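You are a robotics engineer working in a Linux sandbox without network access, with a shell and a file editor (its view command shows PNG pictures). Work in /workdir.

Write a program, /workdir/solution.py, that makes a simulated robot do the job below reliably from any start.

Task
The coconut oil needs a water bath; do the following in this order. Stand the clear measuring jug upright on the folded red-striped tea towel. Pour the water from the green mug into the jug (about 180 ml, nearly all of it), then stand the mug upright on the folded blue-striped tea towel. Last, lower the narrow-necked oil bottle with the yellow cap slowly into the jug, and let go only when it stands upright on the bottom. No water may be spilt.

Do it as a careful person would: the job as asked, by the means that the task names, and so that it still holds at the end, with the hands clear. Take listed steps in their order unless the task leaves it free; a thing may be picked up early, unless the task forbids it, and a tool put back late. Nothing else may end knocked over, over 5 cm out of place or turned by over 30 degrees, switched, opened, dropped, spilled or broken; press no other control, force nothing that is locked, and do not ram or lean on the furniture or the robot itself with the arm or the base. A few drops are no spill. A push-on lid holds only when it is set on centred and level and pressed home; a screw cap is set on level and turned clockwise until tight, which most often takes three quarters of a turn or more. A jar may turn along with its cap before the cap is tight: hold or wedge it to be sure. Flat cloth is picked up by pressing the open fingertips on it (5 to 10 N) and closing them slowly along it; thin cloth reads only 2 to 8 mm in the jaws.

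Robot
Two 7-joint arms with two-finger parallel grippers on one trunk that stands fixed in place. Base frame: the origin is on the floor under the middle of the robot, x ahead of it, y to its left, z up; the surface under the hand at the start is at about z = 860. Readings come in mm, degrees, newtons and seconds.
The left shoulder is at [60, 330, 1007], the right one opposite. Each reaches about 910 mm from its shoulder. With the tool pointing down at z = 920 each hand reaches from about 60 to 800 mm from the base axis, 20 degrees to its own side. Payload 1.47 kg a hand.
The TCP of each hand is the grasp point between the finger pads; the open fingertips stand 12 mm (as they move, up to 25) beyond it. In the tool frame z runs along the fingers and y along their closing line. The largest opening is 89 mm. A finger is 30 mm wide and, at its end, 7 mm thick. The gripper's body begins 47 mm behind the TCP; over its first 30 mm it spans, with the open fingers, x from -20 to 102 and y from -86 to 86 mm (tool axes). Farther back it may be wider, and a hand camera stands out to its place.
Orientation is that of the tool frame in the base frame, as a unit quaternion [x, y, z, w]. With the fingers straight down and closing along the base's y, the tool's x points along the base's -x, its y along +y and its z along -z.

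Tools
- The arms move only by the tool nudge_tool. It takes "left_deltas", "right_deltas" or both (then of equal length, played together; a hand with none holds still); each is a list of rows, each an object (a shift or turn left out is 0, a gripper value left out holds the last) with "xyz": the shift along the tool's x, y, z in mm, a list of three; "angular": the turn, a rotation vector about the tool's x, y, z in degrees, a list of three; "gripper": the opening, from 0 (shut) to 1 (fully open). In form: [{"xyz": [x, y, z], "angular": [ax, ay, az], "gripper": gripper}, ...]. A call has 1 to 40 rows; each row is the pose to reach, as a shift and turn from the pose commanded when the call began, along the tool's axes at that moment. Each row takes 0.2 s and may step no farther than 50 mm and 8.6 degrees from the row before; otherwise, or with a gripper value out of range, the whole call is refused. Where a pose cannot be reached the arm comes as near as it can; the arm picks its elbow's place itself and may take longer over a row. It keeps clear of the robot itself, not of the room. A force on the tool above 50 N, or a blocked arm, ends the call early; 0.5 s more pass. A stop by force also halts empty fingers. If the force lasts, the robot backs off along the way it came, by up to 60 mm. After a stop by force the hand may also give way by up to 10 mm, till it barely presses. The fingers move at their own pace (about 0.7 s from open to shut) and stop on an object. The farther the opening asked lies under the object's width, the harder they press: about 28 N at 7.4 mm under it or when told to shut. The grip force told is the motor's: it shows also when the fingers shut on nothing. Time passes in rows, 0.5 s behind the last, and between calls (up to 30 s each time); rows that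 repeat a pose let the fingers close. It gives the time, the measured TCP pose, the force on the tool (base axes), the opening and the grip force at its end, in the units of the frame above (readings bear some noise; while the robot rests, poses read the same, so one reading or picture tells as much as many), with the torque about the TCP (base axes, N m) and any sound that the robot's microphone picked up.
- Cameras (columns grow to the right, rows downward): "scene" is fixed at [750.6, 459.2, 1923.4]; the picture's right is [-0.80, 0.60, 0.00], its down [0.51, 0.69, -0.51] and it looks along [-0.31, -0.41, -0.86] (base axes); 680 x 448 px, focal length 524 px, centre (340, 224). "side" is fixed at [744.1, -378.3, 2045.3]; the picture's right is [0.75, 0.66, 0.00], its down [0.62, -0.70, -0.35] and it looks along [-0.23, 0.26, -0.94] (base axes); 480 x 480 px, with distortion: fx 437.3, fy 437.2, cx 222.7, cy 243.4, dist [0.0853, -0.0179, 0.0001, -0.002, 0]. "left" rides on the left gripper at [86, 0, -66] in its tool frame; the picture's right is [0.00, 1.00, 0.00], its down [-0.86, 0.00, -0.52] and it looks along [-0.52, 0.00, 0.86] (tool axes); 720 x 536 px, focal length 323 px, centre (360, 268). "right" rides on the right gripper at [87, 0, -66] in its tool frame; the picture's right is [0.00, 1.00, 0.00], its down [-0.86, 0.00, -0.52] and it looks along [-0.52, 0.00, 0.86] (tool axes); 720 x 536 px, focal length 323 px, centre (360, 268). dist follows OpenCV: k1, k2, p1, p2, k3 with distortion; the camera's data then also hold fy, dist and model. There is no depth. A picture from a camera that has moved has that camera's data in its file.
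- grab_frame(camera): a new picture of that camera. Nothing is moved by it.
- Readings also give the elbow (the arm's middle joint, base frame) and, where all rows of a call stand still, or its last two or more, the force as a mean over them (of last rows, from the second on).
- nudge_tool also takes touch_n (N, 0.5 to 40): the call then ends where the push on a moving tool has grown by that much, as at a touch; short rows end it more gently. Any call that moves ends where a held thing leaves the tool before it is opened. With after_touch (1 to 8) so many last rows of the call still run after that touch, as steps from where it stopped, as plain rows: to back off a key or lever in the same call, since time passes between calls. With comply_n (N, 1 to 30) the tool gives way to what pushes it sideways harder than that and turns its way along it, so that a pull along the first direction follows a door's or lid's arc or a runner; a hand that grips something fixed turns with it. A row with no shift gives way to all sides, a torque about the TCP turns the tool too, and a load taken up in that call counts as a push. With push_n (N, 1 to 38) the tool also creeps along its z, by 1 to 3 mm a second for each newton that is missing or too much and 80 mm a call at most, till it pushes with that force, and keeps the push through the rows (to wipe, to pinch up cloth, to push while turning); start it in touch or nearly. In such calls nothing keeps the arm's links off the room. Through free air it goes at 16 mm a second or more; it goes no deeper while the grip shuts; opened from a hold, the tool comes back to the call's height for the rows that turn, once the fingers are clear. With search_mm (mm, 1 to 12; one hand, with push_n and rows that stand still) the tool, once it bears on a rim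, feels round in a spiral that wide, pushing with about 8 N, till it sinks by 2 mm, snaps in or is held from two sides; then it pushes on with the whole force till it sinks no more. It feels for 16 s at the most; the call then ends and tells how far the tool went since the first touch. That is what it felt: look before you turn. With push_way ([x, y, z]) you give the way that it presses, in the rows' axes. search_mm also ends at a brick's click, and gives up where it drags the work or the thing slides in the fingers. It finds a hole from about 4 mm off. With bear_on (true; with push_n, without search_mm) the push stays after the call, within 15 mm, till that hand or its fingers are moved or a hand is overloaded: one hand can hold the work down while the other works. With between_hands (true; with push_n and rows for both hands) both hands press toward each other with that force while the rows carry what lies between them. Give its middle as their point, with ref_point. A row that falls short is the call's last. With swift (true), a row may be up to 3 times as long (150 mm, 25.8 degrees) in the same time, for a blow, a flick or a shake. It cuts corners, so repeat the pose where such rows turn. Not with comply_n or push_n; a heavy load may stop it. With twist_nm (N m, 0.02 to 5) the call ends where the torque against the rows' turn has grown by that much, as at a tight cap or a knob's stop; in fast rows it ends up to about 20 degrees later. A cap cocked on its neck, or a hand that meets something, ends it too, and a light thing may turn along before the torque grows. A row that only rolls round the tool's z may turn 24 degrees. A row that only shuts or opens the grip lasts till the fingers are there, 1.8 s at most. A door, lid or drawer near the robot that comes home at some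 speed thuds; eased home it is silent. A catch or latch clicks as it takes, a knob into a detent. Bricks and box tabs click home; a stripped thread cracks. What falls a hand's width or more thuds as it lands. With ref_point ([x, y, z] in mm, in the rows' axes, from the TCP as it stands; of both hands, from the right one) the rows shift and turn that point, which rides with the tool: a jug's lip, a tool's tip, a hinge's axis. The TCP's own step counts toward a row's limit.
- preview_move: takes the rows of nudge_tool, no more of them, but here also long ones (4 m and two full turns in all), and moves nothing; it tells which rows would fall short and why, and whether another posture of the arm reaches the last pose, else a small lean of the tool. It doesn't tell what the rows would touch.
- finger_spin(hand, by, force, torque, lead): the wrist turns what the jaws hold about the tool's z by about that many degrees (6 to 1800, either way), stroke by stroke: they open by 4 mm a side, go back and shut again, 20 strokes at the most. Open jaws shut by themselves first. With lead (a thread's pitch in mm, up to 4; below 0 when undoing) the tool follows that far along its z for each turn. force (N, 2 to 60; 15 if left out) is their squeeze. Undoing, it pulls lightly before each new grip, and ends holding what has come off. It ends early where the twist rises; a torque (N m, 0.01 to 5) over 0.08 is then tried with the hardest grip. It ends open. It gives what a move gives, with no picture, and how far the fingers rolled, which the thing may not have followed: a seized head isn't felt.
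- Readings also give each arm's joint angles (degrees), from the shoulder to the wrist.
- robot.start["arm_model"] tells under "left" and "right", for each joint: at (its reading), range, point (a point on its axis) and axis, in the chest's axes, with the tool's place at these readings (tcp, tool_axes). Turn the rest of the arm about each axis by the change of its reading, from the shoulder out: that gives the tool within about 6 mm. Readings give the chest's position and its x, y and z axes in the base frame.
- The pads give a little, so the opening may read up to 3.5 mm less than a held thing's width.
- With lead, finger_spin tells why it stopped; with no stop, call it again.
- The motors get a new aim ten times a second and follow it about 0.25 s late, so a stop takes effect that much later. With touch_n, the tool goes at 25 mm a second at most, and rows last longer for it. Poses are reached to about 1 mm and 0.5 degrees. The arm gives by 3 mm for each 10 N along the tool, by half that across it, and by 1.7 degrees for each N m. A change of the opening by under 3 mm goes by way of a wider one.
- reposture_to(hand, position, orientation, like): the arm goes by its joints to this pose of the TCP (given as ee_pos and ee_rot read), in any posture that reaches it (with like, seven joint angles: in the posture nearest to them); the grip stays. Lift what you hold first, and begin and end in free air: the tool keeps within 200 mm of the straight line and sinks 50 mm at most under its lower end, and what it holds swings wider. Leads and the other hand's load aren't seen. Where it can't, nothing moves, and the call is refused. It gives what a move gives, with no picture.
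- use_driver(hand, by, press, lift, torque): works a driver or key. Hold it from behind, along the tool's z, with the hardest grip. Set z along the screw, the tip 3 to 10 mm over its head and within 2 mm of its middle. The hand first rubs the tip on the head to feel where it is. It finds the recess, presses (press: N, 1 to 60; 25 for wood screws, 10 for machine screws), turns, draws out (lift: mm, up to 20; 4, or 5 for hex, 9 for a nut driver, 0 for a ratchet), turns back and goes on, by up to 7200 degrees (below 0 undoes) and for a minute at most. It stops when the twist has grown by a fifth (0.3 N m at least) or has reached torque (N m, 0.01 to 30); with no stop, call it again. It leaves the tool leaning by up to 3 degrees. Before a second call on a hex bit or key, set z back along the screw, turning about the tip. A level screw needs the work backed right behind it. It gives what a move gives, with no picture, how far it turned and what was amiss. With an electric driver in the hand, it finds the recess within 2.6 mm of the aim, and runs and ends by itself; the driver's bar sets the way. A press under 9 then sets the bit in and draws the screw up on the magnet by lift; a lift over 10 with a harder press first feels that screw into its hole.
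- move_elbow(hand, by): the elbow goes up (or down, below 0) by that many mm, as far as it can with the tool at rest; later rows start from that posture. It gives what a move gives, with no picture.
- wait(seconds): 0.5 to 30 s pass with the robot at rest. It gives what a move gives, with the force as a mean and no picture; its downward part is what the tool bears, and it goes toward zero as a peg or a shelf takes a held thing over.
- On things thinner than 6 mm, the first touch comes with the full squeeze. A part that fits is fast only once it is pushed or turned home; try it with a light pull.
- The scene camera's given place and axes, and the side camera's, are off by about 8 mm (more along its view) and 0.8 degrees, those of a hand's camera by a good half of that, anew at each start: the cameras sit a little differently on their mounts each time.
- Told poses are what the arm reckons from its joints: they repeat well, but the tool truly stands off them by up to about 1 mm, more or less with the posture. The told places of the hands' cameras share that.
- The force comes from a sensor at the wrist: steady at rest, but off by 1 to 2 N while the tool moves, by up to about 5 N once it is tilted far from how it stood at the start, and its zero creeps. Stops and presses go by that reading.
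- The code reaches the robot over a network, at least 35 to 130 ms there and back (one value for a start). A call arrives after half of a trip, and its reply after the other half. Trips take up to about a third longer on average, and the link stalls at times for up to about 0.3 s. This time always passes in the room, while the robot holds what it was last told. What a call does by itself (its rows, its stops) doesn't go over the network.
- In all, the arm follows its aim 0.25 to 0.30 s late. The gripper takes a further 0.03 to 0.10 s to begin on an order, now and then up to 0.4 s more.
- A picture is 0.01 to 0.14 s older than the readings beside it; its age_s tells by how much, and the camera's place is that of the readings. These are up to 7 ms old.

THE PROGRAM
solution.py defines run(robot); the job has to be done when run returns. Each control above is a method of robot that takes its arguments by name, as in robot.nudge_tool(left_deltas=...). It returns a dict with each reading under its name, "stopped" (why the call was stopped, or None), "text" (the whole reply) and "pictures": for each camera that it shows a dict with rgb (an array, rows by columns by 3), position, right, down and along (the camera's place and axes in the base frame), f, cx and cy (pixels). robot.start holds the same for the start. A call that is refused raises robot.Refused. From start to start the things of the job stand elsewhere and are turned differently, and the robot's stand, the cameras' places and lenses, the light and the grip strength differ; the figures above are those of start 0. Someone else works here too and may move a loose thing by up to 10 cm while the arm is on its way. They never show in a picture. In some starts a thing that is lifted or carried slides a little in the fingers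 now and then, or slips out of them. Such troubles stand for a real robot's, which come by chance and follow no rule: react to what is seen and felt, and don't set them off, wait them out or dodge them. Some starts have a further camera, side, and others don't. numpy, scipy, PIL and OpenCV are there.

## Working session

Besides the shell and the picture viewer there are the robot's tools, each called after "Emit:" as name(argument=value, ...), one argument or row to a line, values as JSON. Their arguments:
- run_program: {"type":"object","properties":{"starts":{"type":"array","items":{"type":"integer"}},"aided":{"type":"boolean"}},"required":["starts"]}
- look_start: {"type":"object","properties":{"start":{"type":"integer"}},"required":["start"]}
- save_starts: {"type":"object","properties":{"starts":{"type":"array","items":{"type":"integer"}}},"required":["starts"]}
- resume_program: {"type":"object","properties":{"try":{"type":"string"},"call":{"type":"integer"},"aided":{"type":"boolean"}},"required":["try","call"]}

Start 0 reads:
time_s: 0.0
left_ee_pos: [376.8, 106.7, 1238.7]
left_ee_rot: [0.0, 1.0, 0.0, 0.0]
left_wrist_force: [0.0, 0.0, 0.0]
left_ft_torque: [0.0, 0.0, 0.0]
left_width: 88.8
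left_grip_force: 0.1
left_joint angles: [36.3, -8.1, -0.9, 79.8, -0.2, 108.3, -144.7]
left_elbow: [68.9, 324.2, 1303.9]
right_ee_pos: [291.9, -130.1, 1293.9]
right_ee_rot: [-0.001, 1.0, -0.001, -0.002]
right_wrist_force: [0.0, 0.0, 0.0]
right_ft_torque: [0.0, 0.0, 0.0]
right_width: 88.8
right_grip_force: 0.2
right_joint angles: [43.4, -15.5, -1.8, 75.6, -0.5, 120.0, -138.7]
right_elbow: [41.1, -350.0, 1303.0]
chest position: [-0.1, -0.0, 1007.1]
chest axes: [[1.0, -0.0002, 0.0], [0.0002, 1.0, 0.0], [0.0, 0.0, 1.0]]
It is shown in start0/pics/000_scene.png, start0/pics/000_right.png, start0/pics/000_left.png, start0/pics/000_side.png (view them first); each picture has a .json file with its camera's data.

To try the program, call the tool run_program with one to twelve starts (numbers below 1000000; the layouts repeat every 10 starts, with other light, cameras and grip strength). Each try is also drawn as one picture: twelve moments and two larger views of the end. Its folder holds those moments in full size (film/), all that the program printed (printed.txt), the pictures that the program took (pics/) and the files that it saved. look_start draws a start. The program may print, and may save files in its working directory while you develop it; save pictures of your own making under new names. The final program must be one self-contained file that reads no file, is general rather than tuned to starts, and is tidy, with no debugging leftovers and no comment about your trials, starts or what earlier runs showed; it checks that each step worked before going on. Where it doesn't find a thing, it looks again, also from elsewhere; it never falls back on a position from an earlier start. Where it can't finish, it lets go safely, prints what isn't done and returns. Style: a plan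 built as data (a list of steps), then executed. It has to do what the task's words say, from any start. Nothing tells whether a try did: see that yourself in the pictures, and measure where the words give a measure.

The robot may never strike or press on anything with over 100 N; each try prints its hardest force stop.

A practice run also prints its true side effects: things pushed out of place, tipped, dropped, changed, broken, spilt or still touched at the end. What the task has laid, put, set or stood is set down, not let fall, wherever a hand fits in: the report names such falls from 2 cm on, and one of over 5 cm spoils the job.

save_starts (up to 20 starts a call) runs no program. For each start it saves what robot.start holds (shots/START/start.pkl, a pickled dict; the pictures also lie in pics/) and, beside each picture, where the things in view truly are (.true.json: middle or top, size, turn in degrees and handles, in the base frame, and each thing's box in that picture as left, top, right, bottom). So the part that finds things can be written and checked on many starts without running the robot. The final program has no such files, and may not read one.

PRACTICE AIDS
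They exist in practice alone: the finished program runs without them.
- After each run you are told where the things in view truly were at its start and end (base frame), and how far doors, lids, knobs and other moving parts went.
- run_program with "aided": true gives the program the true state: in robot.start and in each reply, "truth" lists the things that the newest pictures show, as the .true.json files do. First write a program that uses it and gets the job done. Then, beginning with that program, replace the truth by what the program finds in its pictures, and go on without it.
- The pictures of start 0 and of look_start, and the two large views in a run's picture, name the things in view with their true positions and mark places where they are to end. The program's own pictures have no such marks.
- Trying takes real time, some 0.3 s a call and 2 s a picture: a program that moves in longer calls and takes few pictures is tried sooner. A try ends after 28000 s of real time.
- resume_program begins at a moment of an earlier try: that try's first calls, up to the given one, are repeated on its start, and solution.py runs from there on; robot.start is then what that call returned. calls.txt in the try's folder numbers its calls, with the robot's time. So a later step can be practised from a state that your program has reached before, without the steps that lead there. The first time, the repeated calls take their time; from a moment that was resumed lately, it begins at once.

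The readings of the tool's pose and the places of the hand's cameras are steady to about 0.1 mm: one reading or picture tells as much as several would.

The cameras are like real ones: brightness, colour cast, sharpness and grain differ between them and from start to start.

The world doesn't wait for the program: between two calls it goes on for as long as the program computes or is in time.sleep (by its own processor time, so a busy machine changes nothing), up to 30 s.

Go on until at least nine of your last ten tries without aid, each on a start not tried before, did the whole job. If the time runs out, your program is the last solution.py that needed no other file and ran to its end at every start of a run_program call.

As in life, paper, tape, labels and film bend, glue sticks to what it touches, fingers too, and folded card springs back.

```bash
cd /workdir; ls -laR . | head -60; nproc; free -g; python3 -c "import cv2, scipy, numpy; print(cv2.__version__, scipy.__version__, numpy.__version__)"; pip list 2>/dev/null
```

```text
.:
total 16
drwxr-xr-x  4 agent agent 4096 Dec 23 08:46 .
drwxr-xr-x 22 root  root  4096 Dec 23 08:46 ..
drwxr-xr-x  2 agent agent 4096 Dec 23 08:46 pics
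drwxr-xr-x  3 agent agent 4096 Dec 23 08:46 start0

./pics:
total 8
drwxr-xr-x 2 agent agent 4096 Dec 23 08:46 .
drwxr-xr-x 4 agent agent 4096 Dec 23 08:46 ..

./start0:
total 12
drwxr-xr-x 3 agent agent 4096 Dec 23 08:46 .
drwxr-xr-x 4 agent agent 4096 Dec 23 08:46 ..
drwxr-xr-x 2 agent agent 4096 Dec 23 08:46 pics

./start0/pics:
total 2028
drwxr-xr-x 2 agent agent   4096 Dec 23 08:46 .
drwxr-xr-x 3 agent agent   4096 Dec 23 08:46 ..
-rw-r--r-- 1 agent agent    194 Jan  1  1970 000_left.json
-rw-r--r-- 1 agent agent 579393 Jan  1  1970 000_left.png
-rw-r--r-- 1 agent agent    194 Jan  1  1970 000_right.json
-rw-r--r-- 1 agent agent 564416 Jan  1  1970 000_right.png
-rw-r--r-- 1 agent agent    196 Jan  1  1970 000_scene.json
-rw-r--r-- 1 agent agent 515099 Jan  1  1970 000_scene.png
-rw-r--r-- 1 agent agent    273 Jan  1  1970 000_side.json
-rw-r--r-- 1 agent agent 387785 Jan  1  1970 000_side.png
2
               total        used        free      shared  buff/cache   available
Mem:               3           0           3           0           0           3
Swap:              0           0           0
4.12.0 1.16.1 2.3.5
```

View /workdir/start0/pics/000_scene.png

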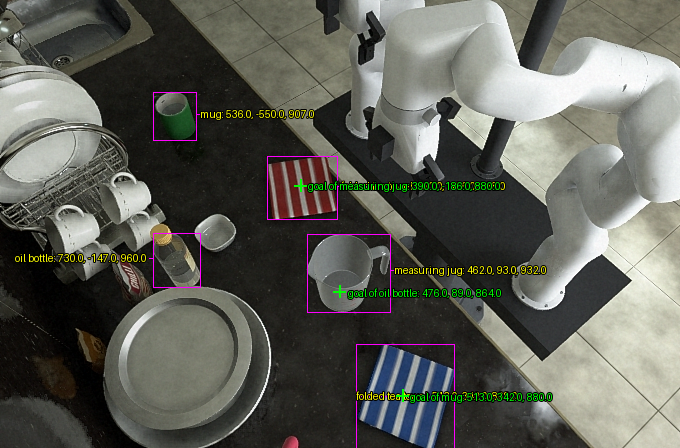

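View /workdir/start0/pics/000_right.png

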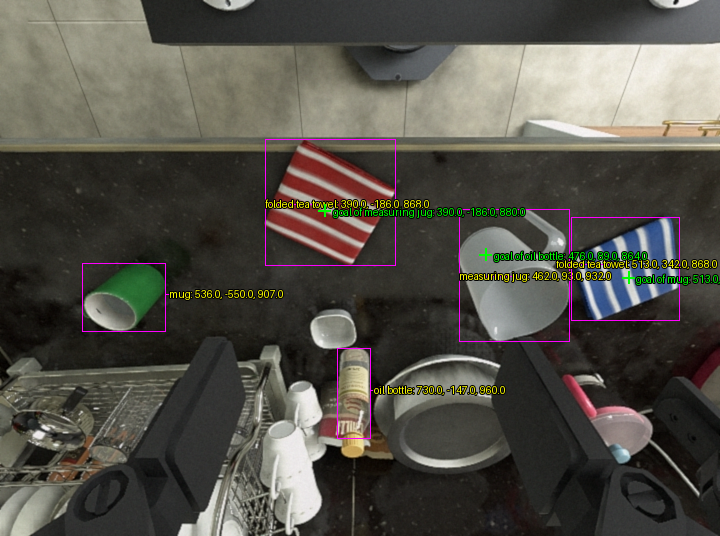

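View /workdir/start0/pics/000_left.png

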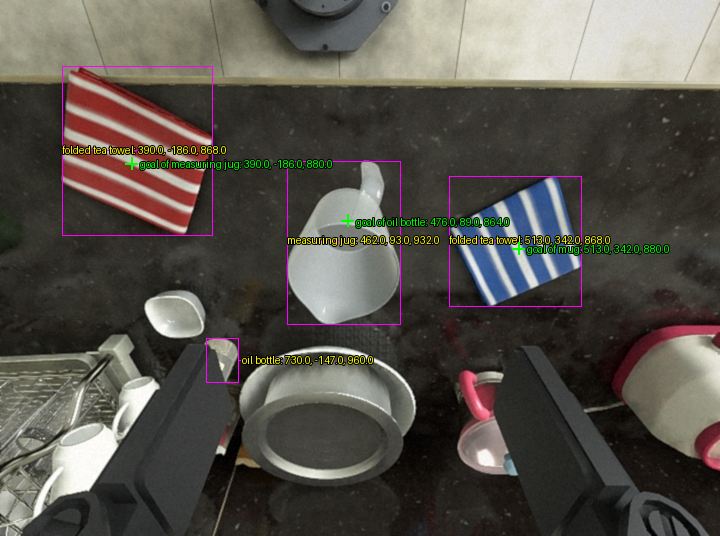

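View /workdir/start0/pics/000_side.png

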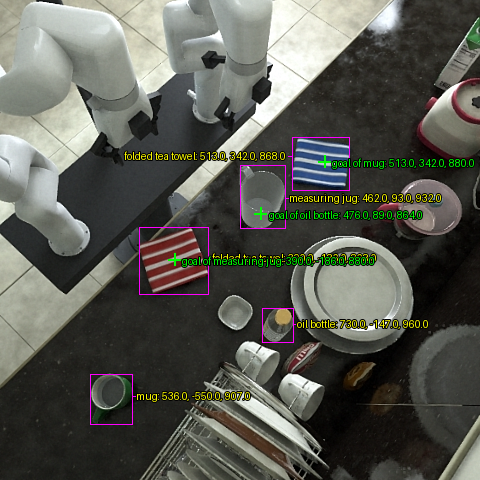

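Emit:
save_starts(
  starts=[0,1,2,3,4,5,6,7,8,9,10,11,12,13,14,15,16,17,18,19],
)

```text
shots/0: start.pkl, pics/000_scene.true.json, pics/000_right.true.json, pics/000_left.true.json, pics/000_side.true.json
shots/1: start.pkl, pics/000_scene.true.json, pics/000_right.true.json, pics/000_left.true.json, pics/000_side.true.json
shots/2: start.pkl, pics/000_scene.true.json, pics/000_right.true.json, pics/000_left.true.json, pics/000_side.true.json
shots/3: start.pkl, pics/000_scene.true.json, pics/000_right.true.json, pics/000_left.true.json, pics/000_side.true.json
shots/4: start.pkl, pics/000_scene.true.json, pics/000_right.true.json, pics/000_left.true.json, pics/000_side.true.json
shots/5: start.pkl, pics/000_scene.true.json, pics/000_right.true.json, pics/000_left.true.json, pics/000_side.true.json
shots/6: start.pkl, pics/000_scene.true.json, pics/000_right.true.json, pics/000_left.true.json, pics/000_side.true.json
shots/7: start.pkl, pics/000_scene.true.json, pics/000_right.true.json, pics/000_left.true.json, pics/000_side.true.json
shots/8: start.pkl, pics/000_scene.true.json, pics/000_right.true.json, pics/000_left.true.json, pics/000_side.true.json
shots/9: start.pkl, pics/000_scene.true.json, pics/000_right.true.json, pics/000_left.true.json, pics/000_side.true.json
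shots/10: start.pkl, pics/000_scene.true.json, pics/000_right.true.json, pics/000_left.true.json, pics/000_side.true.json
shots/11: start.pkl, pics/000_scene.true.json, pics/000_right.true.json, pics/000_left.true.json, pics/000_side.true.json
shots/12: start.pkl, pics/000_scene.true.json, pics/000_right.true.json, pics/000_left.true.json, pics/000_side.true.json
shots/13: start.pkl, pics/000_scene.true.json, pics/000_right.true.json, pics/000_left.true.json, pics/000_side.true.json
shots/14: start.pkl, pics/000_scene.true.json, pics/000_right.true.json, pics/000_left.true.json, pics/000_side.true.json
shots/15: start.pkl, pics/000_scene.true.json, pics/000_right.true.json, pics/000_left.true.json, pics/000_side.true.json
shots/16: start.pkl, pics/000_scene.true.json, pics/000_right.true.json, pics/000_left.true.json, pics/000_side.true.json
shots/17: start.pkl, pics/000_scene.true.json, pics/000_right.true.json, pics/000_left.true.json, pics/000_side.true.json
shots/18: start.pkl, pics/000_scene.true.json, pics/000_right.true.json, pics/000_left.true.json, pics/000_side.true.json
shots/19: start.pkl, pics/000_scene.true.json, pics/000_right.true.json, pics/000_left.true.json, pics/000_side.true.json
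```

```bash
cd /workdir; cat start0/pics/*.json; ls -R shots | head -40; ls pics | head
```

```text
{"position": [290.3, 106.9, 1305.5], "right": [-0.0009, 1.0, -0.0003], "down": [0.8555, 0.0009, 0.5177], "along": [0.5177, 0.0002, -0.8555], "f": 323.3, "cx": 360.0, "cy": 268.0, "age_s": 0.018}{"position": [205.6, -129.6, 1360.5], "right": [-0.0026, 1.0, -0.0029], "down": [0.857, 0.0037, 0.5154], "along": [0.5154, -0.0011, -0.857], "f": 323.3, "cx": 360.0, "cy": 268.0, "age_s": 0.039}{"position": [750.6, 459.2, 1923.4], "right": [-0.8014, 0.5982, 0.0], "down": [0.5138, 0.6883, -0.5122], "along": [-0.3064, -0.4104, -0.8589], "f": 524.2, "cx": 340.0, "cy": 224.0, "age_s": 0.106}{"position": [744.1, -378.3, 2045.3], "right": [0.747, 0.6649, 0.0], "down": [0.6239, -0.7009, -0.3458], "along": [-0.2299, 0.2583, -0.9383], "f": 437.3, "cx": 222.7, "cy": 243.4, "fy": 437.2, "dist": [0.0853, -0.0179, 0.0001, -0.002, 0], "model": "radial", "age_s": 0.057}shots:
0
1
10
11
12
13
14
15
16
17
18
19
2
3
4
5
6
7
8
9

shots/0:
pics
start.pkl

shots/0/pics:
000_left.json
000_left.png
000_left.true.json
000_right.json
000_right.png
000_right.true.json
000_scene.json
000_scene.png
000_scene.true.json
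000_side.json
000_side.png
000_side.true.json
```

```bash
cd /workdir; cat shots/0/pics/000_scene.true.json; echo; python3 -c "
import pickle, numpy as np
s=pickle.load(open('shots/0/start.pkl','rb'))
for k,v in s.items():
    if k=='pictures':
        for c,p in v.items(): print(c,{a:(b.shape if hasattr(b,'shape') and b.ndim>1 else b) for a,b in p.items()})
    else: print(k,repr(v))
"
```

```text
{"time_s": 0.0, "things": [{"name": "measuring jug", "centre": [462.0, 93.0, 932.0], "size": [173.0, 120.0, 145.0], "yaw": 162.0, "tilt": 0, "foot_top_z": [860.0, 1005.0], "handles": [[386.0, 118.0, 940.0]], "box": [307, 234, 390, 312]}, {"name": "folded tea towel", "centre": [390.0, -186.0, 868.0], "size": [158.0, 164.0, 17.0], "yaw": -29.0, "tilt": 0, "foot_top_z": [859.0, 877.0], "box": [267, 156, 337, 219]}, {"name": "mug", "centre": [536.0, -550.0, 907.0], "size": [116.0, 78.0, 95.0], "yaw": -74.0, "tilt": 0, "foot_top_z": [860.0, 955.0], "handles": [[551.0, -602.0, 915.0]], "box": [153, 92, 196, 140]}, {"name": "folded tea towel", "centre": [513.0, 342.0, 868.0], "size": [158.0, 164.0, 17.0], "yaw": 121.0, "tilt": 0, "foot_top_z": [859.0, 877.0], "box": [356, 344, 454, 448]}, {"name": "oil bottle", "centre": [730.0, -147.0, 960.0], "size": [60.0, 60.0, 201.0], "yaw": -86.0, "tilt": 0, "foot_top_z": [860.0, 1061.0], "box": [153, 233, 200, 287]}, {"name": "jug", "top": [476.0, 89.0, 864.0], "size": [72.0, 72.0], "yaw": 162.0}]}
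stopped None
text 'time_s: 0.0\nleft_ee_pos: [376.8, 106.7, 1238.7]\nleft_ee_rot: [0.0, 1.0, 0.0, 0.0]\nleft_wrist_force: [0.0, 0.0, 0.0]\nleft_ft_torque: [0.0, 0.0, 0.0]\nleft_width: 88.8\nleft_grip_force: 0.1\nleft_joint angles: [36.3, -8.1, -0.9, 79.8, -0.2, 108.3, -144.7]\nleft_elbow: [68.9, 324.2, 1303.9]\nright_ee_pos: [291.9, -130.1, 1293.9]\nright_ee_rot: [-0.001, 1.0, -0.001, -0.002]\nright_wrist_force: [0.0, 0.0, 0.0]\nright_ft_torque: [0.0, 0.0, 0.0]\nright_width: 88.8\nright_grip_force: 0.2\nright_joint angles: [43.4, -15.5, -1.8, 75.6, -0.5, 120.0, -138.7]\nright_elbow: [41.1, -350.0, 1303.0]\nchest position: [-0.1, -0.0, 1007.1]\nchest axes: [[1.0, -0.0002, 0.0], [0.0002, 1.0, 0.0], [0.0, 0.0, 1.0]]'
time_s 0.0
left_ee_pos [376.8, 106.7, 1238.7]
left_ee_rot [0.0, 1.0, 0.0, 0.0]
left_wrist_force [0.0, 0.0, 0.0]
left_ft_torque [0.0, 0.0, 0.0]
left_width 88.8
left_grip_force 0.1
left_joint angles [36.3, -8.1, -0.9, 79.8, -0.2, 108.3, -144.7]
left_elbow [68.9, 324.2, 1303.9]
right_ee_pos [291.9, -130.1, 1293.9]
right_ee_rot [-0.001, 1.0, -0.001, -0.002]
right_wrist_force [0.0, 0.0, 0.0]
right_ft_torque [0.0, 0.0, 0.0]
right_width 88.8
right_grip_force 0.2
right_joint angles [43.4, -15.5, -1.8, 75.6, -0.5, 120.0, -138.7]
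right_elbow [41.1, -350.0, 1303.0]
chest position [-0.1, -0.0, 1007.1]
chest axes [[1.0, -0.0002, 0.0], [0.0002, 1.0, 0.0], [0.0, 0.0, 1.0]]
scene {'position': array([ 750.6,  459.2, 1923.4]), 'right': array([-0.8014,  0.5982,  0.    ]), 'down': array([ 0.5138,  0.6883, -0.5122]), 'along': array([-0.3064, -0.4104, -0.8589]), 'f': 524.2, 'cx': 340.0, 'cy': 224.0, 'age_s': 0.106, 'rgb': (448, 680, 3)}
right {'position': array([ 205.6, -129.6, 1360.5]), 'right': array([-0.0026,  1.    , -0.0029]), 'down': array([0.857 , 0.0037, 0.5154]), 'along': array([ 0.5154, -0.0011, -0.857 ]), 'f': 323.3, 'cx': 360.0, 'cy': 268.0, 'age_s': 0.039, 'rgb': (536, 720, 3)}
left {'position': array([ 290.3,  106.9, 1305.5]), 'right': array([-9.e-04,  1.e+00, -3.e-04]), 'down': array([0.8555, 0.0009, 0.5177]), 'along': array([ 5.177e-01,  2.000e-04, -8.555e-01]), 'f': 323.3, 'cx': 360.0, 'cy': 268.0, 'age_s': 0.018, 'rgb': (536, 720, 3)}
side {'position': array([ 744.1, -378.3, 2045.3]), 'right': array([0.747 , 0.6649, 0.    ]), 'down': array([ 0.6239, -0.7009, -0.3458]), 'along': array([-0.2299,  0.2583, -0.9383]), 'f': 437.3, 'cx': 222.7, 'cy': 243.4, 'fy': 437.2, 'dist': array([ 0.0853, -0.0179,  0.0001, -0.002 ,  0.    ]), 'model': 'radial', 'age_s': 0.057, 'rgb': (480, 480, 3)}
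arm_model {'left': {'at': [36.28, -8.1, -0.95, 79.84, -0.16, 108.28, -144.7], 'range': [[-175.0, 175.0], [-116.0, 118.0], [-175.0, 175.0], [-3.0, 181.0], [-175.0, 175.0], [-95.0, 178.0], [-175.0, 175.0]], 'point': [[60.0, 330.0, 0.0], [60.0, 330.0, 0.0], [26.7, 354.4, 290.1], [69.1, 324.4, 297.5], [314.9, 150.7, 478.4], [314.9, 150.7, 478.4], [376.9, 106.8, 381.4]], 'axis': [[0.0, 0.0, -1.0], [0.5917, 0.8062, 0.0], [0.1136, -0.0834, -0.99], [0.5784, 0.8157, -0.0023], [-0.7751, 0.5487, -0.3133], [0.5777, 0.8162, 0.0002], [0.0001, -0.0004, 1.0]], 'slides': [False, False, False, False, False, False, False], 'tcp': [376.9, 106.8, 231.6], 'tool_axes': [[-1.0, -0.0001, 0.0001], [-0.0001, 1.0, 0.0004], [-0.0001, 0.0004, -1.0]]}, 'right': {'at': [43.42, -15.46, -1.83, 75.62, -0.54, 120.03, -138.72], 'range': [[-175.0, 175.0], [-116.0, 118.0], [-175.0, 175.0], [-3.0, 181.0], [-175.0, 175.0], [-95.0, 178.0], [-175.0, 175.0]], 'point': [[60.0, -330.0, 0.0], [60.0, -330.0, 0.0], [3.3, -383.7, 282.4], [41.2, -350.1, 296.4], [235.7, -179.8, 534.0], [235.7, -179.8, 534.0], [292.4, -129.7, 436.7]], 'axis': [[0.0, 0.0, 1.0], [-0.6873, 0.7263, 0.0], [-0.1936, -0.1832, 0.9638], [-0.6647, 0.7471, 0.0085], [0.651, 0.5735, 0.4974], [-0.6612, 0.7503, 0.0003], [-0.0028, -0.0021, -1.0]], 'slides': [False, False, False, False, False, False, False], 'tcp': [292.0, -130.0, 286.9], 'tool_axes': [[-1.0, -0.0019, 0.0028], [-0.0019, 1.0, -0.0021], [-0.0028, -0.0021, -1.0]]}}
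```

```bash
cd /workdir; python3 -c "
import json,glob,pickle
for i in range(20):
    s=pickle.load(open(f'shots/{i}/start.pkl','rb'))
    print('---',i, s['left_ee_pos'], s['right_ee_pos'], s['chest position'], list(s['pictures']))
    seen={}
    for f in sorted(glob.glob(f'shots/{i}/pics/*.true.json')):
        d=json.load(open(f))
        for t in (d if isinstance(d,list) else d.get('things',d)):
            t=dict(t); t.pop('box',None); t.pop('box_px',None)
            seen[json.dumps(t)]=1
    for k in seen: print('  ',k)
" | head -120
```

```text
--- 0 [376.8, 106.7, 1238.7] [291.9, -130.1, 1293.9] [-0.1, -0.0, 1007.1] ['scene', 'right', 'left', 'side']
   {"name": "measuring jug", "centre": [462.0, 93.0, 932.0], "size": [173.0, 120.0, 145.0], "yaw": 162.0, "tilt": 0, "foot_top_z": [860.0, 1005.0], "handles": [[386.0, 118.0, 940.0]]}
   {"name": "folded tea towel", "centre": [390.0, -186.0, 868.0], "size": [158.0, 164.0, 17.0], "yaw": -29.0, "tilt": 0, "foot_top_z": [859.0, 877.0]}
   {"name": "mug", "centre": [536.0, -550.0, 907.0], "size": [116.0, 78.0, 95.0], "yaw": -74.0, "tilt": 0, "foot_top_z": [860.0, 955.0], "handles": [[551.0, -602.0, 915.0]]}
   {"name": "folded tea towel", "centre": [513.0, 342.0, 868.0], "size": [158.0, 164.0, 17.0], "yaw": 121.0, "tilt": 0, "foot_top_z": [859.0, 877.0]}
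   {"name": "oil bottle", "centre": [730.0, -147.0, 960.0], "size": [60.0, 60.0, 201.0], "yaw": -86.0, "tilt": 0, "foot_top_z": [860.0, 1061.0]}
   {"name": "jug", "top": [476.0, 89.0, 864.0], "size": [72.0, 72.0], "yaw": 162.0}
--- 1 [359.4, 155.9, 1216.0] [354.0, -167.6, 1216.0] [-0.2, 0.0, 1006.9] ['scene', 'right', 'left', 'side']
   {"name": "measuring jug", "centre": [591.0, 88.0, 932.0], "size": [173.0, 120.0, 145.0], "yaw": -91.0, "tilt": 0, "foot_top_z": [860.0, 1005.0], "handles": [[589.0, 8.0, 940.0]]}
   {"name": "folded tea towel", "centre": [460.0, -182.0, 868.0], "size": [158.0, 164.0, 17.0], "yaw": 94.0, "tilt": 0, "foot_top_z": [859.0, 877.0]}
   {"name": "mug", "centre": [408.0, -505.0, 907.0], "size": [116.0, 78.0, 95.0], "yaw": 140.0, "tilt": 0, "foot_top_z": [860.0, 955.0], "handles": [[367.0, -470.0, 915.0]]}
   {"name": "folded tea towel", "centre": [549.0, 308.0, 868.0], "size": [158.0, 164.0, 17.0], "yaw": 151.0, "tilt": 0, "foot_top_z": [859.0, 877.0]}
   {"name": "oil bottle", "centre": [659.0, -60.0, 960.0], "size": [60.0, 60.0, 201.0], "yaw": -13.0, "tilt": 0, "foot_top_z": [860.0, 1061.0]}
   {"name": "jug", "top": [591.0, 103.0, 864.0], "size": [72.0, 72.0], "yaw": -91.0}
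   {"name": "oil bottle cap", "centre": [659.0, -60.0, 1055.0], "size": [35.0, 35.0, 19.0], "yaw": -13.0, "tilt": 0, "foot_top_z": [1045.0, 1064.0]}
--- 2 [363.9, 144.8, 1216.0] [363.2, -146.2, 1216.0] [0.0, -0.1, 1007.0] ['scene', 'right', 'left', 'side']
   {"name": "measuring jug", "centre": [429.0, 136.0, 932.0], "size": [173.0, 120.0, 145.0], "yaw": 88.0, "tilt": 0, "foot_top_z": [860.0, 1005.0], "handles": [[432.0, 216.0, 940.0]]}
   {"name": "folded tea towel", "centre": [425.0, -177.0, 868.0], "size": [158.0, 164.0, 17.0], "yaw": 179.0, "tilt": 0, "foot_top_z": [859.0, 877.0]}
   {"name": "mug", "centre": [439.0, -470.0, 907.0], "size": [116.0, 78.0, 95.0], "yaw": 109.0, "tilt": 0, "foot_top_z": [860.0, 955.0], "handles": [[422.0, -419.0, 915.0]]}
   {"name": "folded tea towel", "centre": [498.0, 428.0, 868.0], "size": [158.0, 164.0, 17.0], "yaw": -39.0, "tilt": 0, "foot_top_z": [859.0, 877.0]}
   {"name": "oil bottle", "centre": [730.0, -97.0, 960.0], "size": [60.0, 60.0, 201.0], "yaw": -86.0, "tilt": 0, "foot_top_z": [860.0, 1061.0]}
   {"name": "jug", "top": [428.0, 121.0, 864.0], "size": [72.0, 72.0], "yaw": 88.0}
   {"name": "oil bottle cap", "centre": [730.0, -97.0, 1055.0], "size": [35.0, 35.0, 19.0], "yaw": -86.0, "tilt": 0, "foot_top_z": [1045.0, 1064.0]}
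   {"name": "tea cup", "centre": [737.0, -212.0, 1068.0], "size": [117.0, 81.0, 73.0], "yaw": -176.0, "tilt": 68, "foot_top_z": [1000.0, 1135.0]}
   {"name": "small dip bowl", "centre": [625.0, -136.0, 879.0], "size": [83.0, 83.0, 39.0], "yaw": -84.0, "tilt": 0, "foot_top_z": [860.0, 899.0]}
--- 3 [297.2, 119.3, 1269.4] [298.9, -118.0, 1298.2] [0.1, 0.0, 1007.2] ['scene', 'right', 'left', 'side']
   {"name": "measuring jug", "centre": [456.0, 135.0, 932.0], "size": [173.0, 120.0, 145.0], "yaw": 166.0, "tilt": 0, "foot_top_z": [860.0, 1005.0], "handles": [[378.0, 154.0, 940.0]]}
   {"name": "folded tea towel", "centre": [445.0, -191.0, 868.0], "size": [158.0, 164.0, 17.0], "yaw": -20.0, "tilt": 0, "foot_top_z": [859.0, 877.0]}
   {"name": "mug", "centre": [399.0, -518.0, 907.0], "size": [116.0, 78.0, 95.0], "yaw": -115.0, "tilt": 0, "foot_top_z": [860.0, 955.0], "handles": [[377.0, -567.0, 915.0]]}
   {"name": "folded tea towel", "centre": [493.0, 360.0, 868.0], "size": [158.0, 164.0, 17.0], "yaw": -13.0, "tilt": 0, "foot_top_z": [859.0, 877.0]}
   {"name": "oil bottle", "centre": [730.0, -97.0, 960.0], "size": [60.0, 60.0, 201.0], "yaw": -86.0, "tilt": 0, "foot_top_z": [860.0, 1061.0]}
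   {"name": "jug", "top": [470.0, 132.0, 864.0], "size": [72.0, 72.0], "yaw": 166.0}
--- 4 [351.4, 172.0, 1216.1] [365.9, -139.8, 1216.1] [-0.0, -0.1, 1007.0] ['scene', 'right', 'left', 'side']
   {"name": "measuring jug", "centre": [455.0, 134.0, 932.0], "size": [173.0, 120.0, 145.0], "yaw": -166.0, "tilt": 0, "foot_top_z": [860.0, 1005.0], "handles": [[377.0, 114.0, 940.0]]}
   {"name": "folded tea towel", "centre": [381.0, -67.0, 868.0], "size": [158.0, 164.0, 17.0], "yaw": 77.0, "tilt": 0, "foot_top_z": [859.0, 877.0]}
   {"name": "mug", "centre": [369.0, -459.0, 907.0], "size": [116.0, 78.0, 95.0], "yaw": -133.0, "tilt": 0, "foot_top_z": [860.0, 955.0], "handles": [[333.0, -499.0, 915.0]]}
   {"name": "folded tea towel", "centre": [480.0, 357.0, 868.0], "size": [158.0, 164.0, 17.0], "yaw": 144.0, "tilt": 0, "foot_top_z": [859.0, 877.0]}
   {"name": "oil bottle", "centre": [564.0, -25.0, 960.0], "size": [60.0, 60.0, 201.0], "yaw": -40.0, "tilt": 0, "foot_top_z": [860.0, 1061.0]}
   {"name": "jug", "top": [469.0, 138.0, 864.0], "size": [72.0, 72.0], "yaw": -166.0}
   {"name": "oil bottle cap", "centre": [564.0, -25.0, 1055.0], "size": [35.0, 35.0, 19.0], "yaw": -40.0, "tilt": 0, "foot_top_z": [1045.0, 1064.0]}
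   {"name": "tea cup", "centre": [737.0, -212.0, 1068.0], "size": [117.0, 81.0, 73.0], "yaw": -176.0, "tilt": 68, "foot_top_z": [1000.0, 1135.0]}
   {"name": "small dip bowl", "centre": [625.0, -136.0, 879.0], "size": [83.0, 83.0, 39.0], "yaw": -84.0, "tilt": 0, "foot_top_z": [860.0, 899.0]}
--- 5 [286.7, 142.5, 1306.1] [361.2, -151.4, 1215.9] [-0.0, -0.1, 1007.0] ['scene', 'right', 'left', 'side']
   {"name": "measuring jug", "centre": [385.0, 155.0, 932.0], "size": [173.0, 120.0, 145.0], "yaw": 119.0, "tilt": 0, "foot_top_z": [860.0, 1005.0], "handles": [[347.0, 225.0, 940.0]]}
   {"name": "folded tea towel", "centre": [433.0, -137.0, 868.0], "size": [158.0, 164.0, 17.0], "yaw": 93.0, "tilt": 0, "foot_top_z": [859.0, 877.0]}
   {"name": "mug", "centre": [533.0, -583.0, 907.0], "size": [116.0, 78.0, 95.0], "yaw": -47.0, "tilt": 0, "foot_top_z": [860.0, 955.0], "handles": [[570.0, -622.0, 915.0]]}
   {"name": "folded tea towel", "centre": [439.0, 421.0, 868.0], "size": [158.0, 164.0, 17.0], "yaw": 95.0, "tilt": 0, "foot_top_z": [859.0, 877.0]}
   {"name": "oil bottle", "centre": [730.0, -97.0, 960.0], "size": [60.0, 60.0, 201.0], "yaw": -86.0, "tilt": 0, "foot_top_z": [860.0, 1061.0]}
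   {"name": "jug", "top": [392.0, 142.0, 864.0], "size": [72.0, 72.0], "yaw": 119.0}
   {"name": "oil bottle cap", "centre": [730.0, -97.0, 1055.0], "size": [35.0, 35.0, 19.0], "yaw": -86.0, "tilt": 0, "foot_top_z": [1045.0, 1064.0]}
   {"name": "tea cup", "centre": [737.0, -212.0, 1068.0], "size": [117.0, 81.0, 73.0], "yaw": -176.0, "tilt": 68, "foot_top_z": [1000.0, 1135.0]}
   {"name": "small dip bowl", "centre": [625.0, -136.0, 879.0], "size": [83.0, 83.0, 39.0], "yaw": -84.0, "tilt": 0, "foot_top_z": [860.0, 899.0]}
--- 6 [375.2, 111.2, 1241.5] [337.9, -199.0, 1255.8] [-0.1, -0.1, 1007.2] ['scene', 'right', 'left', 'side']
   {"name": "measuring jug", "centre": [483.0, 80.0, 932.0], "size": [173.0, 120.0, 145.0], "yaw": 160.0, "tilt": 0, "foot_top_z": [860.0, 1005.0], "handles": [[408.0, 108.0, 940.0]]}
   {"name": "folded tea towel", "centre": [429.0, -170.0, 868.0], "size": [158.0, 164.0, 17.0], "yaw": 23.0, "tilt": 0, "foot_top_z": [859.0, 877.0]}
   {"name": "mug", "centre": [388.0, -476.0, 907.0], "size": [116.0, 78.0, 95.0], "yaw": 55.0, "tilt": 0, "foot_top_z": [860.0, 955.0], "handles": [[419.0, -432.0, 915.0]]}
   {"name": "folded tea towel", "centre": [499.0, 366.0, 868.0], "size": [158.0, 164.0, 17.0], "yaw": -93.0, "tilt": 0, "foot_top_z": [859.0, 877.0]}
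   {"name": "oil bottle", "centre": [730.0, -97.0, 960.0], "size": [60.0, 60.0, 201.0], "yaw": -86.0, "tilt": 0, "foot_top_z": [860.0, 1061.0]}
   {"name": "jug", "top": [497.0, 75.0, 864.0], "size": [72.0, 72.0], "yaw": 160.0}
   {"name": "tea cup", "centre": [737.0, -212.0, 1068.0], "size": [117.0, 81.0, 73.0], "yaw": -176.0, "tilt": 68, "foot_top_z": [1000.0, 1135.0]}
--- 7 [377.4, 107.4, 1215.6] [298.3, -118.1, 1309.6] [-0.0, -0.2, 1006.9] ['scene', 'right', 'left', 'side']
   {"name": "measuring jug", "centre": [430.0, 103.0, 932.0], "size": [173.0, 120.0, 145.0], "yaw": 127.0, "tilt": 0, "foot_top_z": [860.0, 1005.0], "handles": [[382.0, 167.0, 940.0]]}
   {"name": "folded tea towel", "centre": [398.0, -182.0, 868.0], "size": [158.0, 164.0, 17.0], "yaw": 45.0, "tilt": 0, "foot_top_z": [859.0, 877.0]}
   {"name": "mug", "centre": [505.0, -500.0, 907.0], "size": [116.0, 78.0, 95.0], "yaw": -104.0, "tilt": 0, "foot_top_z": [860.0, 955.0], "handles": [[492.0, -552.0, 915.0]]}
   {"name": "folded tea towel", "centre": [426.0, 333.0, 868.0], "size": [158.0, 164.0, 17.0], "yaw": 175.0, "tilt": 0, "foot_top_z": [859.0, 877.0]}
   {"name": "oil bottle", "centre": [730.0, -147.0, 960.0], "size": [60.0, 60.0, 201.0], "yaw": -86.0, "tilt": 0, "foot_top_z": [860.0, 1061.0]}
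   {"name": "jug", "top": [439.0, 91.0, 864.0], "size": [72.0, 72.0], "yaw": 127.0}
--- 8 [299.0, 115.5, 1265.2] [299.4, -113.2, 1262.1] [0.1, -0.1, 1007.1] ['scene', 'right', 'left', 'side']
   {"name": "measuring jug", "centre": [369.0, 124.0, 932.0], "size": [173.0, 120.0, 145.0], "yaw": 104.0, "tilt": 0, "foot_top_z": [860.0, 1005.0], "handles": [[350.0, 202.0, 940.0]]}
   {"name": "folded tea towel", "centre": [370.0, -127.0, 868.0], "size": [158.0, 164.0, 17.0], "yaw": 33.0, "tilt": 0, "foot_top_z": [859.0, 877.0]}
   {"name": "mug", "centre": [360.0, -503.0, 907.0], "size": [116.0, 78.0, 95.0], "yaw": -144.0, "tilt": 0, "foot_top_z": [860.0, 955.0], "handles": [[317.0, -534.0, 915.0]]}
   {"name": "folded tea towel", "centre": [419.0, 373.0, 868.0], "size": [158.0, 164.0, 17.0], "yaw": 128.0, "tilt": 0, "foot_top_z": [859.0, 877.0]}
   {"name": "oil bottle", "centre": [730.0, -97.0, 960.0], "size": [60.0, 60.0, 201.0], "yaw": -86.0, "tilt": 0, "foot_top_z": [860.0, 1061.0]}
   {"name": "jug", "top": [373.0, 110.0, 864.0], "size": [72.0, 72.0], "yaw": 104.0}
--- 9 [333.3, 205.1, 1216.0] [376.3, -110.2, 1216.6] [-0.1, 0.0, 1007.0] ['scene', 'right', 'left', 'side']
   {"name": "measuring jug", "centre": [421.0, 171.0, 932.0], "size": [173.0, 120.0, 145.0], "yaw": 99.0, "tilt": 0, "foot_top_z": [860.0, 1005.0], "handles": [[409.0, 251.0, 940.0]]}
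   {"name": "folded tea towel", "centre": [446.0, -94.0, 868.0], "size": [158.0, 164.0, 17.0], "yaw": -156.0, "tilt": 0, "foot_top_z": [859.0, 877.0]}
   {"name": "mug", "centre": [503.0, -416.0, 907.0], "size": [116.0, 78.0, 95.0], "yaw": -22.0, "tilt": 0, "foot_top_z": [860.0, 955.0], "handles": [[552.0, -435.0, 915.0]]}
   {"name": "folded tea towel", "centre": [500.0, 401.0, 868.0], "size": [158.0, 164.0, 17.0], "yaw": -137.0, "tilt": 0, "foot_top_z": [859.0, 877.0]}
   {"name": "oil bottle", "centre": [602.0, 40.0, 960.0], "size": [60.0, 60.0, 201.0], "yaw": 21.0, "tilt": 0, "foot_top_z": [860.0, 1061.0]}
   {"name": "jug", "top": [423.0, 157.0, 864.0], "size": [72.0, 72.0], "yaw": 99.0}
   {"name": "oil bottle cap", "centre": [602.0, 40.0, 1055.0], "size": [35.0, 35.0, 19.0], "yaw": 21.0, "tilt": 0, "foot_top_z": [1045.0, 1064.0]}
   {"name": "tea cup", "centre": [737.0, -162.0, 1068.0], "size": [117.0, 81.0, 73.0], "yaw": -176.0, "tilt": 68, "foot_top_z": [1000.0, 1135.0]}
   {"name": "small dip bowl", "centre": [625.0, -86.0, 879.0], "size": [83.0, 83.0, 39.0], "yaw": -84.0, "tilt": 0, "foot_top_z": [860.0, 899.0]}
--- 10 [364.5, 143.5, 1215.8] [294.1, -126.2, 1286.4] [-0.2, -0.0, 1007.1] ['scene', 'right', 'left', 'side']
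   {"name": "measuring jug", "centre": [462.0, 93.0, 932.0], "size": [173.0, 120.0, 145.0], "yaw": 162.0, "tilt": 0, "foot_top_z": [860.0, 1005.0], "handles": [[386.0, 118.0, 940.0]]}
   {"name": "folded tea towel", "centre": [390.0, -186.0, 868.0], "size": [158.0, 164.0, 17.0], "yaw": -29.0, "tilt": 0, "foot_top_z": [859.0, 877.0]}
   {"name": "mug", "centre": [536.0, -550.0, 907.0], "size": [116.0, 78.0, 95.0], "yaw": -74.0, "tilt": 0, "foot_top_z": [860.0, 955.0], "handles": [[551.0, -602.0, 915.0]]}
   {"name": "folded tea towel", "centre": [513.0, 342.0, 868.0], "size": [158.0, 164.0, 17.0], "yaw": 121.0, "tilt": 0, "foot_top_z": [859.0, 877.0]}
   {"name": "oil bottle", "centre": [730.0, -147.0, 960.0], "size": [60.0, 60.0, 201.0], "yaw": -86.0, "tilt": 0, "foot_top_z": [860.0, 1061.0]}
   {"name": "jug", "top": [476.0, 89.0, 864.0], "size": [72.0, 72.0], "yaw": 162.0}
--- 11 [297.6, 118.6, 1296.1] [354.7, -165.6, 1216.0] [0.0, -0.2, 1007.0] ['scene', 'right', 'left', 'side']
   {"name": "measuring jug", "centre": [591.0, 88.0, 932.0], "size": [173.0, 120.0, 145.0], "yaw": -91.0, "tilt": 0, "foot_top_z": [860.0, 1005.0], "handles": [[589.0, 8.0, 940.0]]}
   {"name": "folded tea towel", "centre": [460.0, -182.0, 868.0], "size": [158.0, 164.0, 17.0], "yaw": 94.0, "tilt": 0, "foot_top_z": [859.0, 877.0]}
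   {"name": "mug", "centre": [408.0, -505.0, 907.0], "size": [116.0, 78.0, 95.0], "yaw": 140.0, "tilt": 0, "foot_top_z": [860.0, 955.0], "handles": [[367.0, -470.0, 915.0]]}
   {"name": "folded tea towel", "centre": [549.0, 308.0, 868.0], "size": [158.0, 164.0, 17.0], "yaw": 151.0, "tilt": 0, "foot_top_z": [859.0, 877.0]}
   {"name": "oil bottle", "centre": [659.0, -60.0, 960.0], "size": [60.0, 60.0, 201.0], "yaw": -13.0, "tilt": 0, "foot_top_z": [860.0, 1061.0]}
   {"name": "jug", "top": [591.0, 103.0, 864.0], "size": [72.0, 72.0], "yaw": -91.0}
   {"name": "oil bottle cap", "centre": [659.0, -60.0, 1055.0], "size": [35.0, 35.0, 19.0], "yaw": -13.0, "tilt": 0, "foot_top_z": [1045.0, 1064.0]}
--- 12 [286.6, 143.4, 1308.5] [372.5, -119.6, 1215.9] [-0.0, 0.0, 1007.1] ['scene', 'right', 'left', 'side']
   {"name": "measuring jug", "centre": [429.0, 136.0, 932.0], "size": [173.0, 120.0, 145.0], "yaw": 88.0, "tilt": 0, "foot_top_z": [860.0, 1005.0], "handles": [[432.0, 216.0, 940.0]]}
   {"name": "folded tea towel", "centre": [425.0, -177.0, 868.0], "size": [158.0, 164.0, 17.0], "yaw": 179.0, "tilt": 0, "foot_top_z": [859.0, 877.0]}
   {"name": "mug", "centre": [439.0, -470.0, 907.0], "size": [116.0, 78.0, 95.0], "yaw": 109.0, "tilt": 0, "foot_top_z": [860.0, 955.0], "handles": [[422.0, -419.0, 915.0]]}
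   {"name": "folded tea towel", "centre": [498.0, 428.0, 868.0], "size": [158.0, 164.0, 17.0], "yaw": -39.0, "tilt": 0, "foot_top_z": [859.0, 877.0]}
   {"name": "oil bottle", "centre": [730.0, -97.0, 960.0], "size": [60.0, 60.0, 201.0], "yaw": -86.0, "tilt": 0, "foot_top_z": [860.0, 1061.0]}
   {"name": "jug", "top": [428.0, 121.0, 864.0], "size": [72.0, 72.0], "yaw": 88.0}
   {"name": "oil bottle cap", "centre": [730.0, -97.0, 1055.0], "size": [35.0, 35.0, 19.0], "yaw": -86.0, "tilt": 0, "foot_top_z": [1045.0, 1064.0]}
   {"name": "tea cup", "centre": [737.0, -212.0, 1068.0], "size": [117.0, 81.0, 73.0], "yaw": -176.0, "tilt": 68, "foot_top_z": [1000.0, 1135.0]}
   {"name": "small dip bowl", "centre": [625.0, -136.0, 879.0], "size": [83.0, 83.0, 39.0], "yaw": -84.0, "tilt": 0, "foot_top_z": [860.0, 899.0]}
--- 13 [354.8, 165.6, 1260.5] [368.3, -132.9, 1238.8] [-0.2, 0.2, 1006.9] ['scene', 'right', 'left', 'side']
   {"name": "measuring jug", "centre": [456.0, 135.0, 932.0], "size": [173.0, 120.0, 145.0], "yaw": 166.0, "tilt": 0, "foot_top_z": [860.0, 1005.0], "handles": [[378.0, 154.0, 940.0]]}
   {"name": "folded tea towel", "centre": [445.0, -191.0, 868.0], "size": [158.0, 164.0, 17.0], "yaw": -20.0, "tilt": 0, "foot_top_z": [859.0, 877.0]}
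   {"name": "mug", "centre": [399.0, -518.0, 907.0], "size": [116.0, 78.0, 95.0], "yaw": -115.0, "tilt": 0, "foot_top_z": [860.0, 955.0], "handles": [[377.0, -567.0, 915.0]]}
   {"name": "folded tea towel", "centre": [493.0, 360.0, 868.0], "size": [158.0, 164.0, 17.0], "yaw": -13.0, "tilt": 0, "foot_top_z": [859.0, 877.0]}
   {"name": "oil bottle", "centre": [730.0, -97.0, 960.0], "size": [60.0, 60.0, 201.0], "yaw": -86.0, "tilt": 0, "foot_top_z": [860.0, 1061.0]}
   {"name": "jug", "top": [470.0, 132.0, 864.0], "size": [72.0, 72.0], "yaw": 166.0}
   {"name": "oil bottle cap", "centre": [730.0, -97.0, 1055.0], "size": [35.0, 35.0, 19.0], "yaw": -86.0, "tilt": 0, "foot_top_z": [1045.0, 1064.0]}
   {"name": "tea cup", "centre": [737.0, -212.0, 1068.0], "size": [117.0, 81.0, 73.0], "yaw": -176.0, "tilt": 68, "foot_top_z": [1000.0, 1135.0]}
   {"name": "small dip bowl", "centre": [625.0, -136.0, 879.0], "size": [83.0, 83.0, 39.0], "yaw": -84.0, "tilt": 0, "foot_top_z": [860.0, 899.0]}
--- 14 [294.8, 125.3, 1264.2] [295.9, -123.7, 1290.4] [-0.1, -0.1, 1007.0] ['scene', 'right', 'left', 'side']
```

```bash
cd /workdir; mkdir -p viz; cat > mont.py <<'E'
import sys, cv2, numpy as np
def mont(files, cols, out, w=None, labels=None):
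    ims=[cv2.imread(f) if isinstance(f,str) else f for f in files]
    if w: ims=[cv2.resize(i,(w,int(i.shape[0]*w/i.shape[1])),interpolation=cv2.INTER_AREA if w<i.shape[1] else cv2.INTER_CUBIC) for i in ims]
    H=max(i.shape[0] for i in ims); W=max(i.shape[1] for i in ims)
    rows=(len(ims)+cols-1)//cols
    o=np.zeros((rows*H,cols*W,3),np.uint8)
    for k,i in enumerate(ims):
        r,c=divmod(k,cols); o[r*H:r*H+i.shape[0],c*W:c*W+i.shape[1]]=i
        l=labels[k] if labels else (files[k][-34:] if isinstance(files[k],str) else '')
        cv2.putText(o,l,(c*W+4,r*H+14),0,0.45,(0,255,255),1)
    cv2.imwrite(out,o)
if __name__=='__main__':
    mont(sys.argv[4:],int(sys.argv[2]),sys.argv[1],int(sys.argv[3]) or None)
E
python3 mont.py viz/a.png 3 0 shots/{1,2,3,4,5,6,7,8,9}/pics/000_scene.png
python3 mont.py viz/b.png 3 0 shots/{1,2,4,5,8,9}/pics/000_right.png
python3 -c "
import pickle
for i in range(20):
    s=pickle.load(open(f'shots/{i}/start.pkl','rb'))
    p=s['pictures']
    print(i, {c:(p[c]['position'].tolist(), p[c]['f'], p[c]['rgb'].shape[:2]) for c in p if c in('scene','side')}, p['left']['f'],p['right']['f'], 'dist' in p['scene'], 'dist' in p['left'])
"
```

```text
0 {'scene': ([750.6, 459.2, 1923.4], 524.2, (448, 680)), 'side': ([744.1, -378.3, 2045.3], 437.3, (480, 480))} 323.3 323.3 False False
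1 {'scene': ([584.7, -656.3, 1899.1], 414.3, (448, 680)), 'side': ([546.4, -39.6, 2095.4], 453.1, (480, 480))} 323.3 323.3 False False
2 {'scene': ([523.4, 799.4, 1770.4], 446.6, (448, 680)), 'side': ([643.3, -71.9, 2127.2], 458.1, (480, 480))} 323.3 323.3 False False
3 {'scene': ([400.9, 1034.1, 1942.6], 615.4, (448, 680)), 'side': ([846.5, -157.1, 2061.4], 442.6, (480, 480))} 323.3 323.3 False False
4 {'scene': ([783.4, 1058.2, 1784.4], 615.4, (448, 680)), 'side': ([604.8, 7.0, 2073.7], 461.1, (480, 480))} 323.3 323.3 False False
5 {'scene': ([218.7, 679.0, 1859.5], 422.2, (448, 680)), 'side': ([724.2, 145.3, 2134.7], 395.3, (480, 480))} 323.3 323.3 False False
6 {'scene': ([595.4, 737.1, 1727.5], 483.4, (448, 680)), 'side': ([785.9, -243.4, 2038.1], 492.0, (480, 480))} 323.3 323.3 False False
7 {'scene': ([186.6, -738.3, 1808.0], 454.9, (448, 680)), 'side': ([676.0, -28.1, 2092.7], 447.7, (480, 480))} 323.3 323.3 False False
8 {'scene': ([366.3, -867.8, 1724.5], 408.5, (448, 680)), 'side': ([621.1, -73.1, 2125.6], 447.6, (480, 480))} 323.3 323.3 False False
9 {'scene': ([614.3, -816.1, 2131.2], 555.1, (448, 680)), 'side': ([606.0, 43.5, 2076.7], 450.6, (480, 480))} 323.3 323.3 False False
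10 {'scene': ([829.8, 936.6, 1946.4], 615.4, (448, 680)), 'side': ([665.3, 114.8, 2090.5], 422.6, (480, 480))} 323.3 323.3 False False
11 {'scene': ([597.8, 965.8, 1945.5], 615.4, (448, 680)), 'side': ([477.5, -137.4, 2097.9], 443.1, (480, 480))} 323.3 323.3 False False
12 {'scene': ([590.6, 848.3, 1696.6], 458.5, (448, 680)), 'side': ([561.7, -95.9, 2135.7], 496.9, (480, 480))} 323.3 323.3 False False
13 {'scene': ([789.7, 749.1, 1660.8], 526.4, (448, 680)), 'side': ([788.4, -215.2, 2074.1], 461.1, (480, 480))} 323.3 323.3 False False
14 {'scene': ([720.4, 587.3, 1806.7], 490.5, (448, 680)), 'side': ([355.8, -140.6, 2096.1], 443.1, (480, 480))} 323.3 323.3 False False
15 {'scene': ([532.4, -770.5, 1926.0], 367.3, (448, 680)), 'side': ([679.9, 0.8, 2164.6], 394.8, (480, 480))} 323.3 323.3 False False
16 {'scene': ([603.0, 772.9, 1677.8], 473.1, (448, 680)), 'side': ([691.6, -336.9, 2040.2], 546.0, (480, 480))} 323.3 323.3 False False
17 {'scene': ([634.9, 658.9, 1790.2], 528.4, (448, 680)), 'side': ([611.4, -227.0, 2091.9], 479.4, (480, 480))} 323.3 323.3 False False
18 {'scene': ([698.1, -676.4, 1882.2], 431.8, (448, 680)), 'side': ([774.5, 87.8, 2077.8], 452.4, (480, 480))} 323.3 323.3 False False
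19 {'scene': ([856.8, 745.7, 1608.8], 489.1, (448, 680)), 'side': ([644.8, 34.7, 2068.1], 442.1, (480, 480))} 323.3 323.3 False False
```

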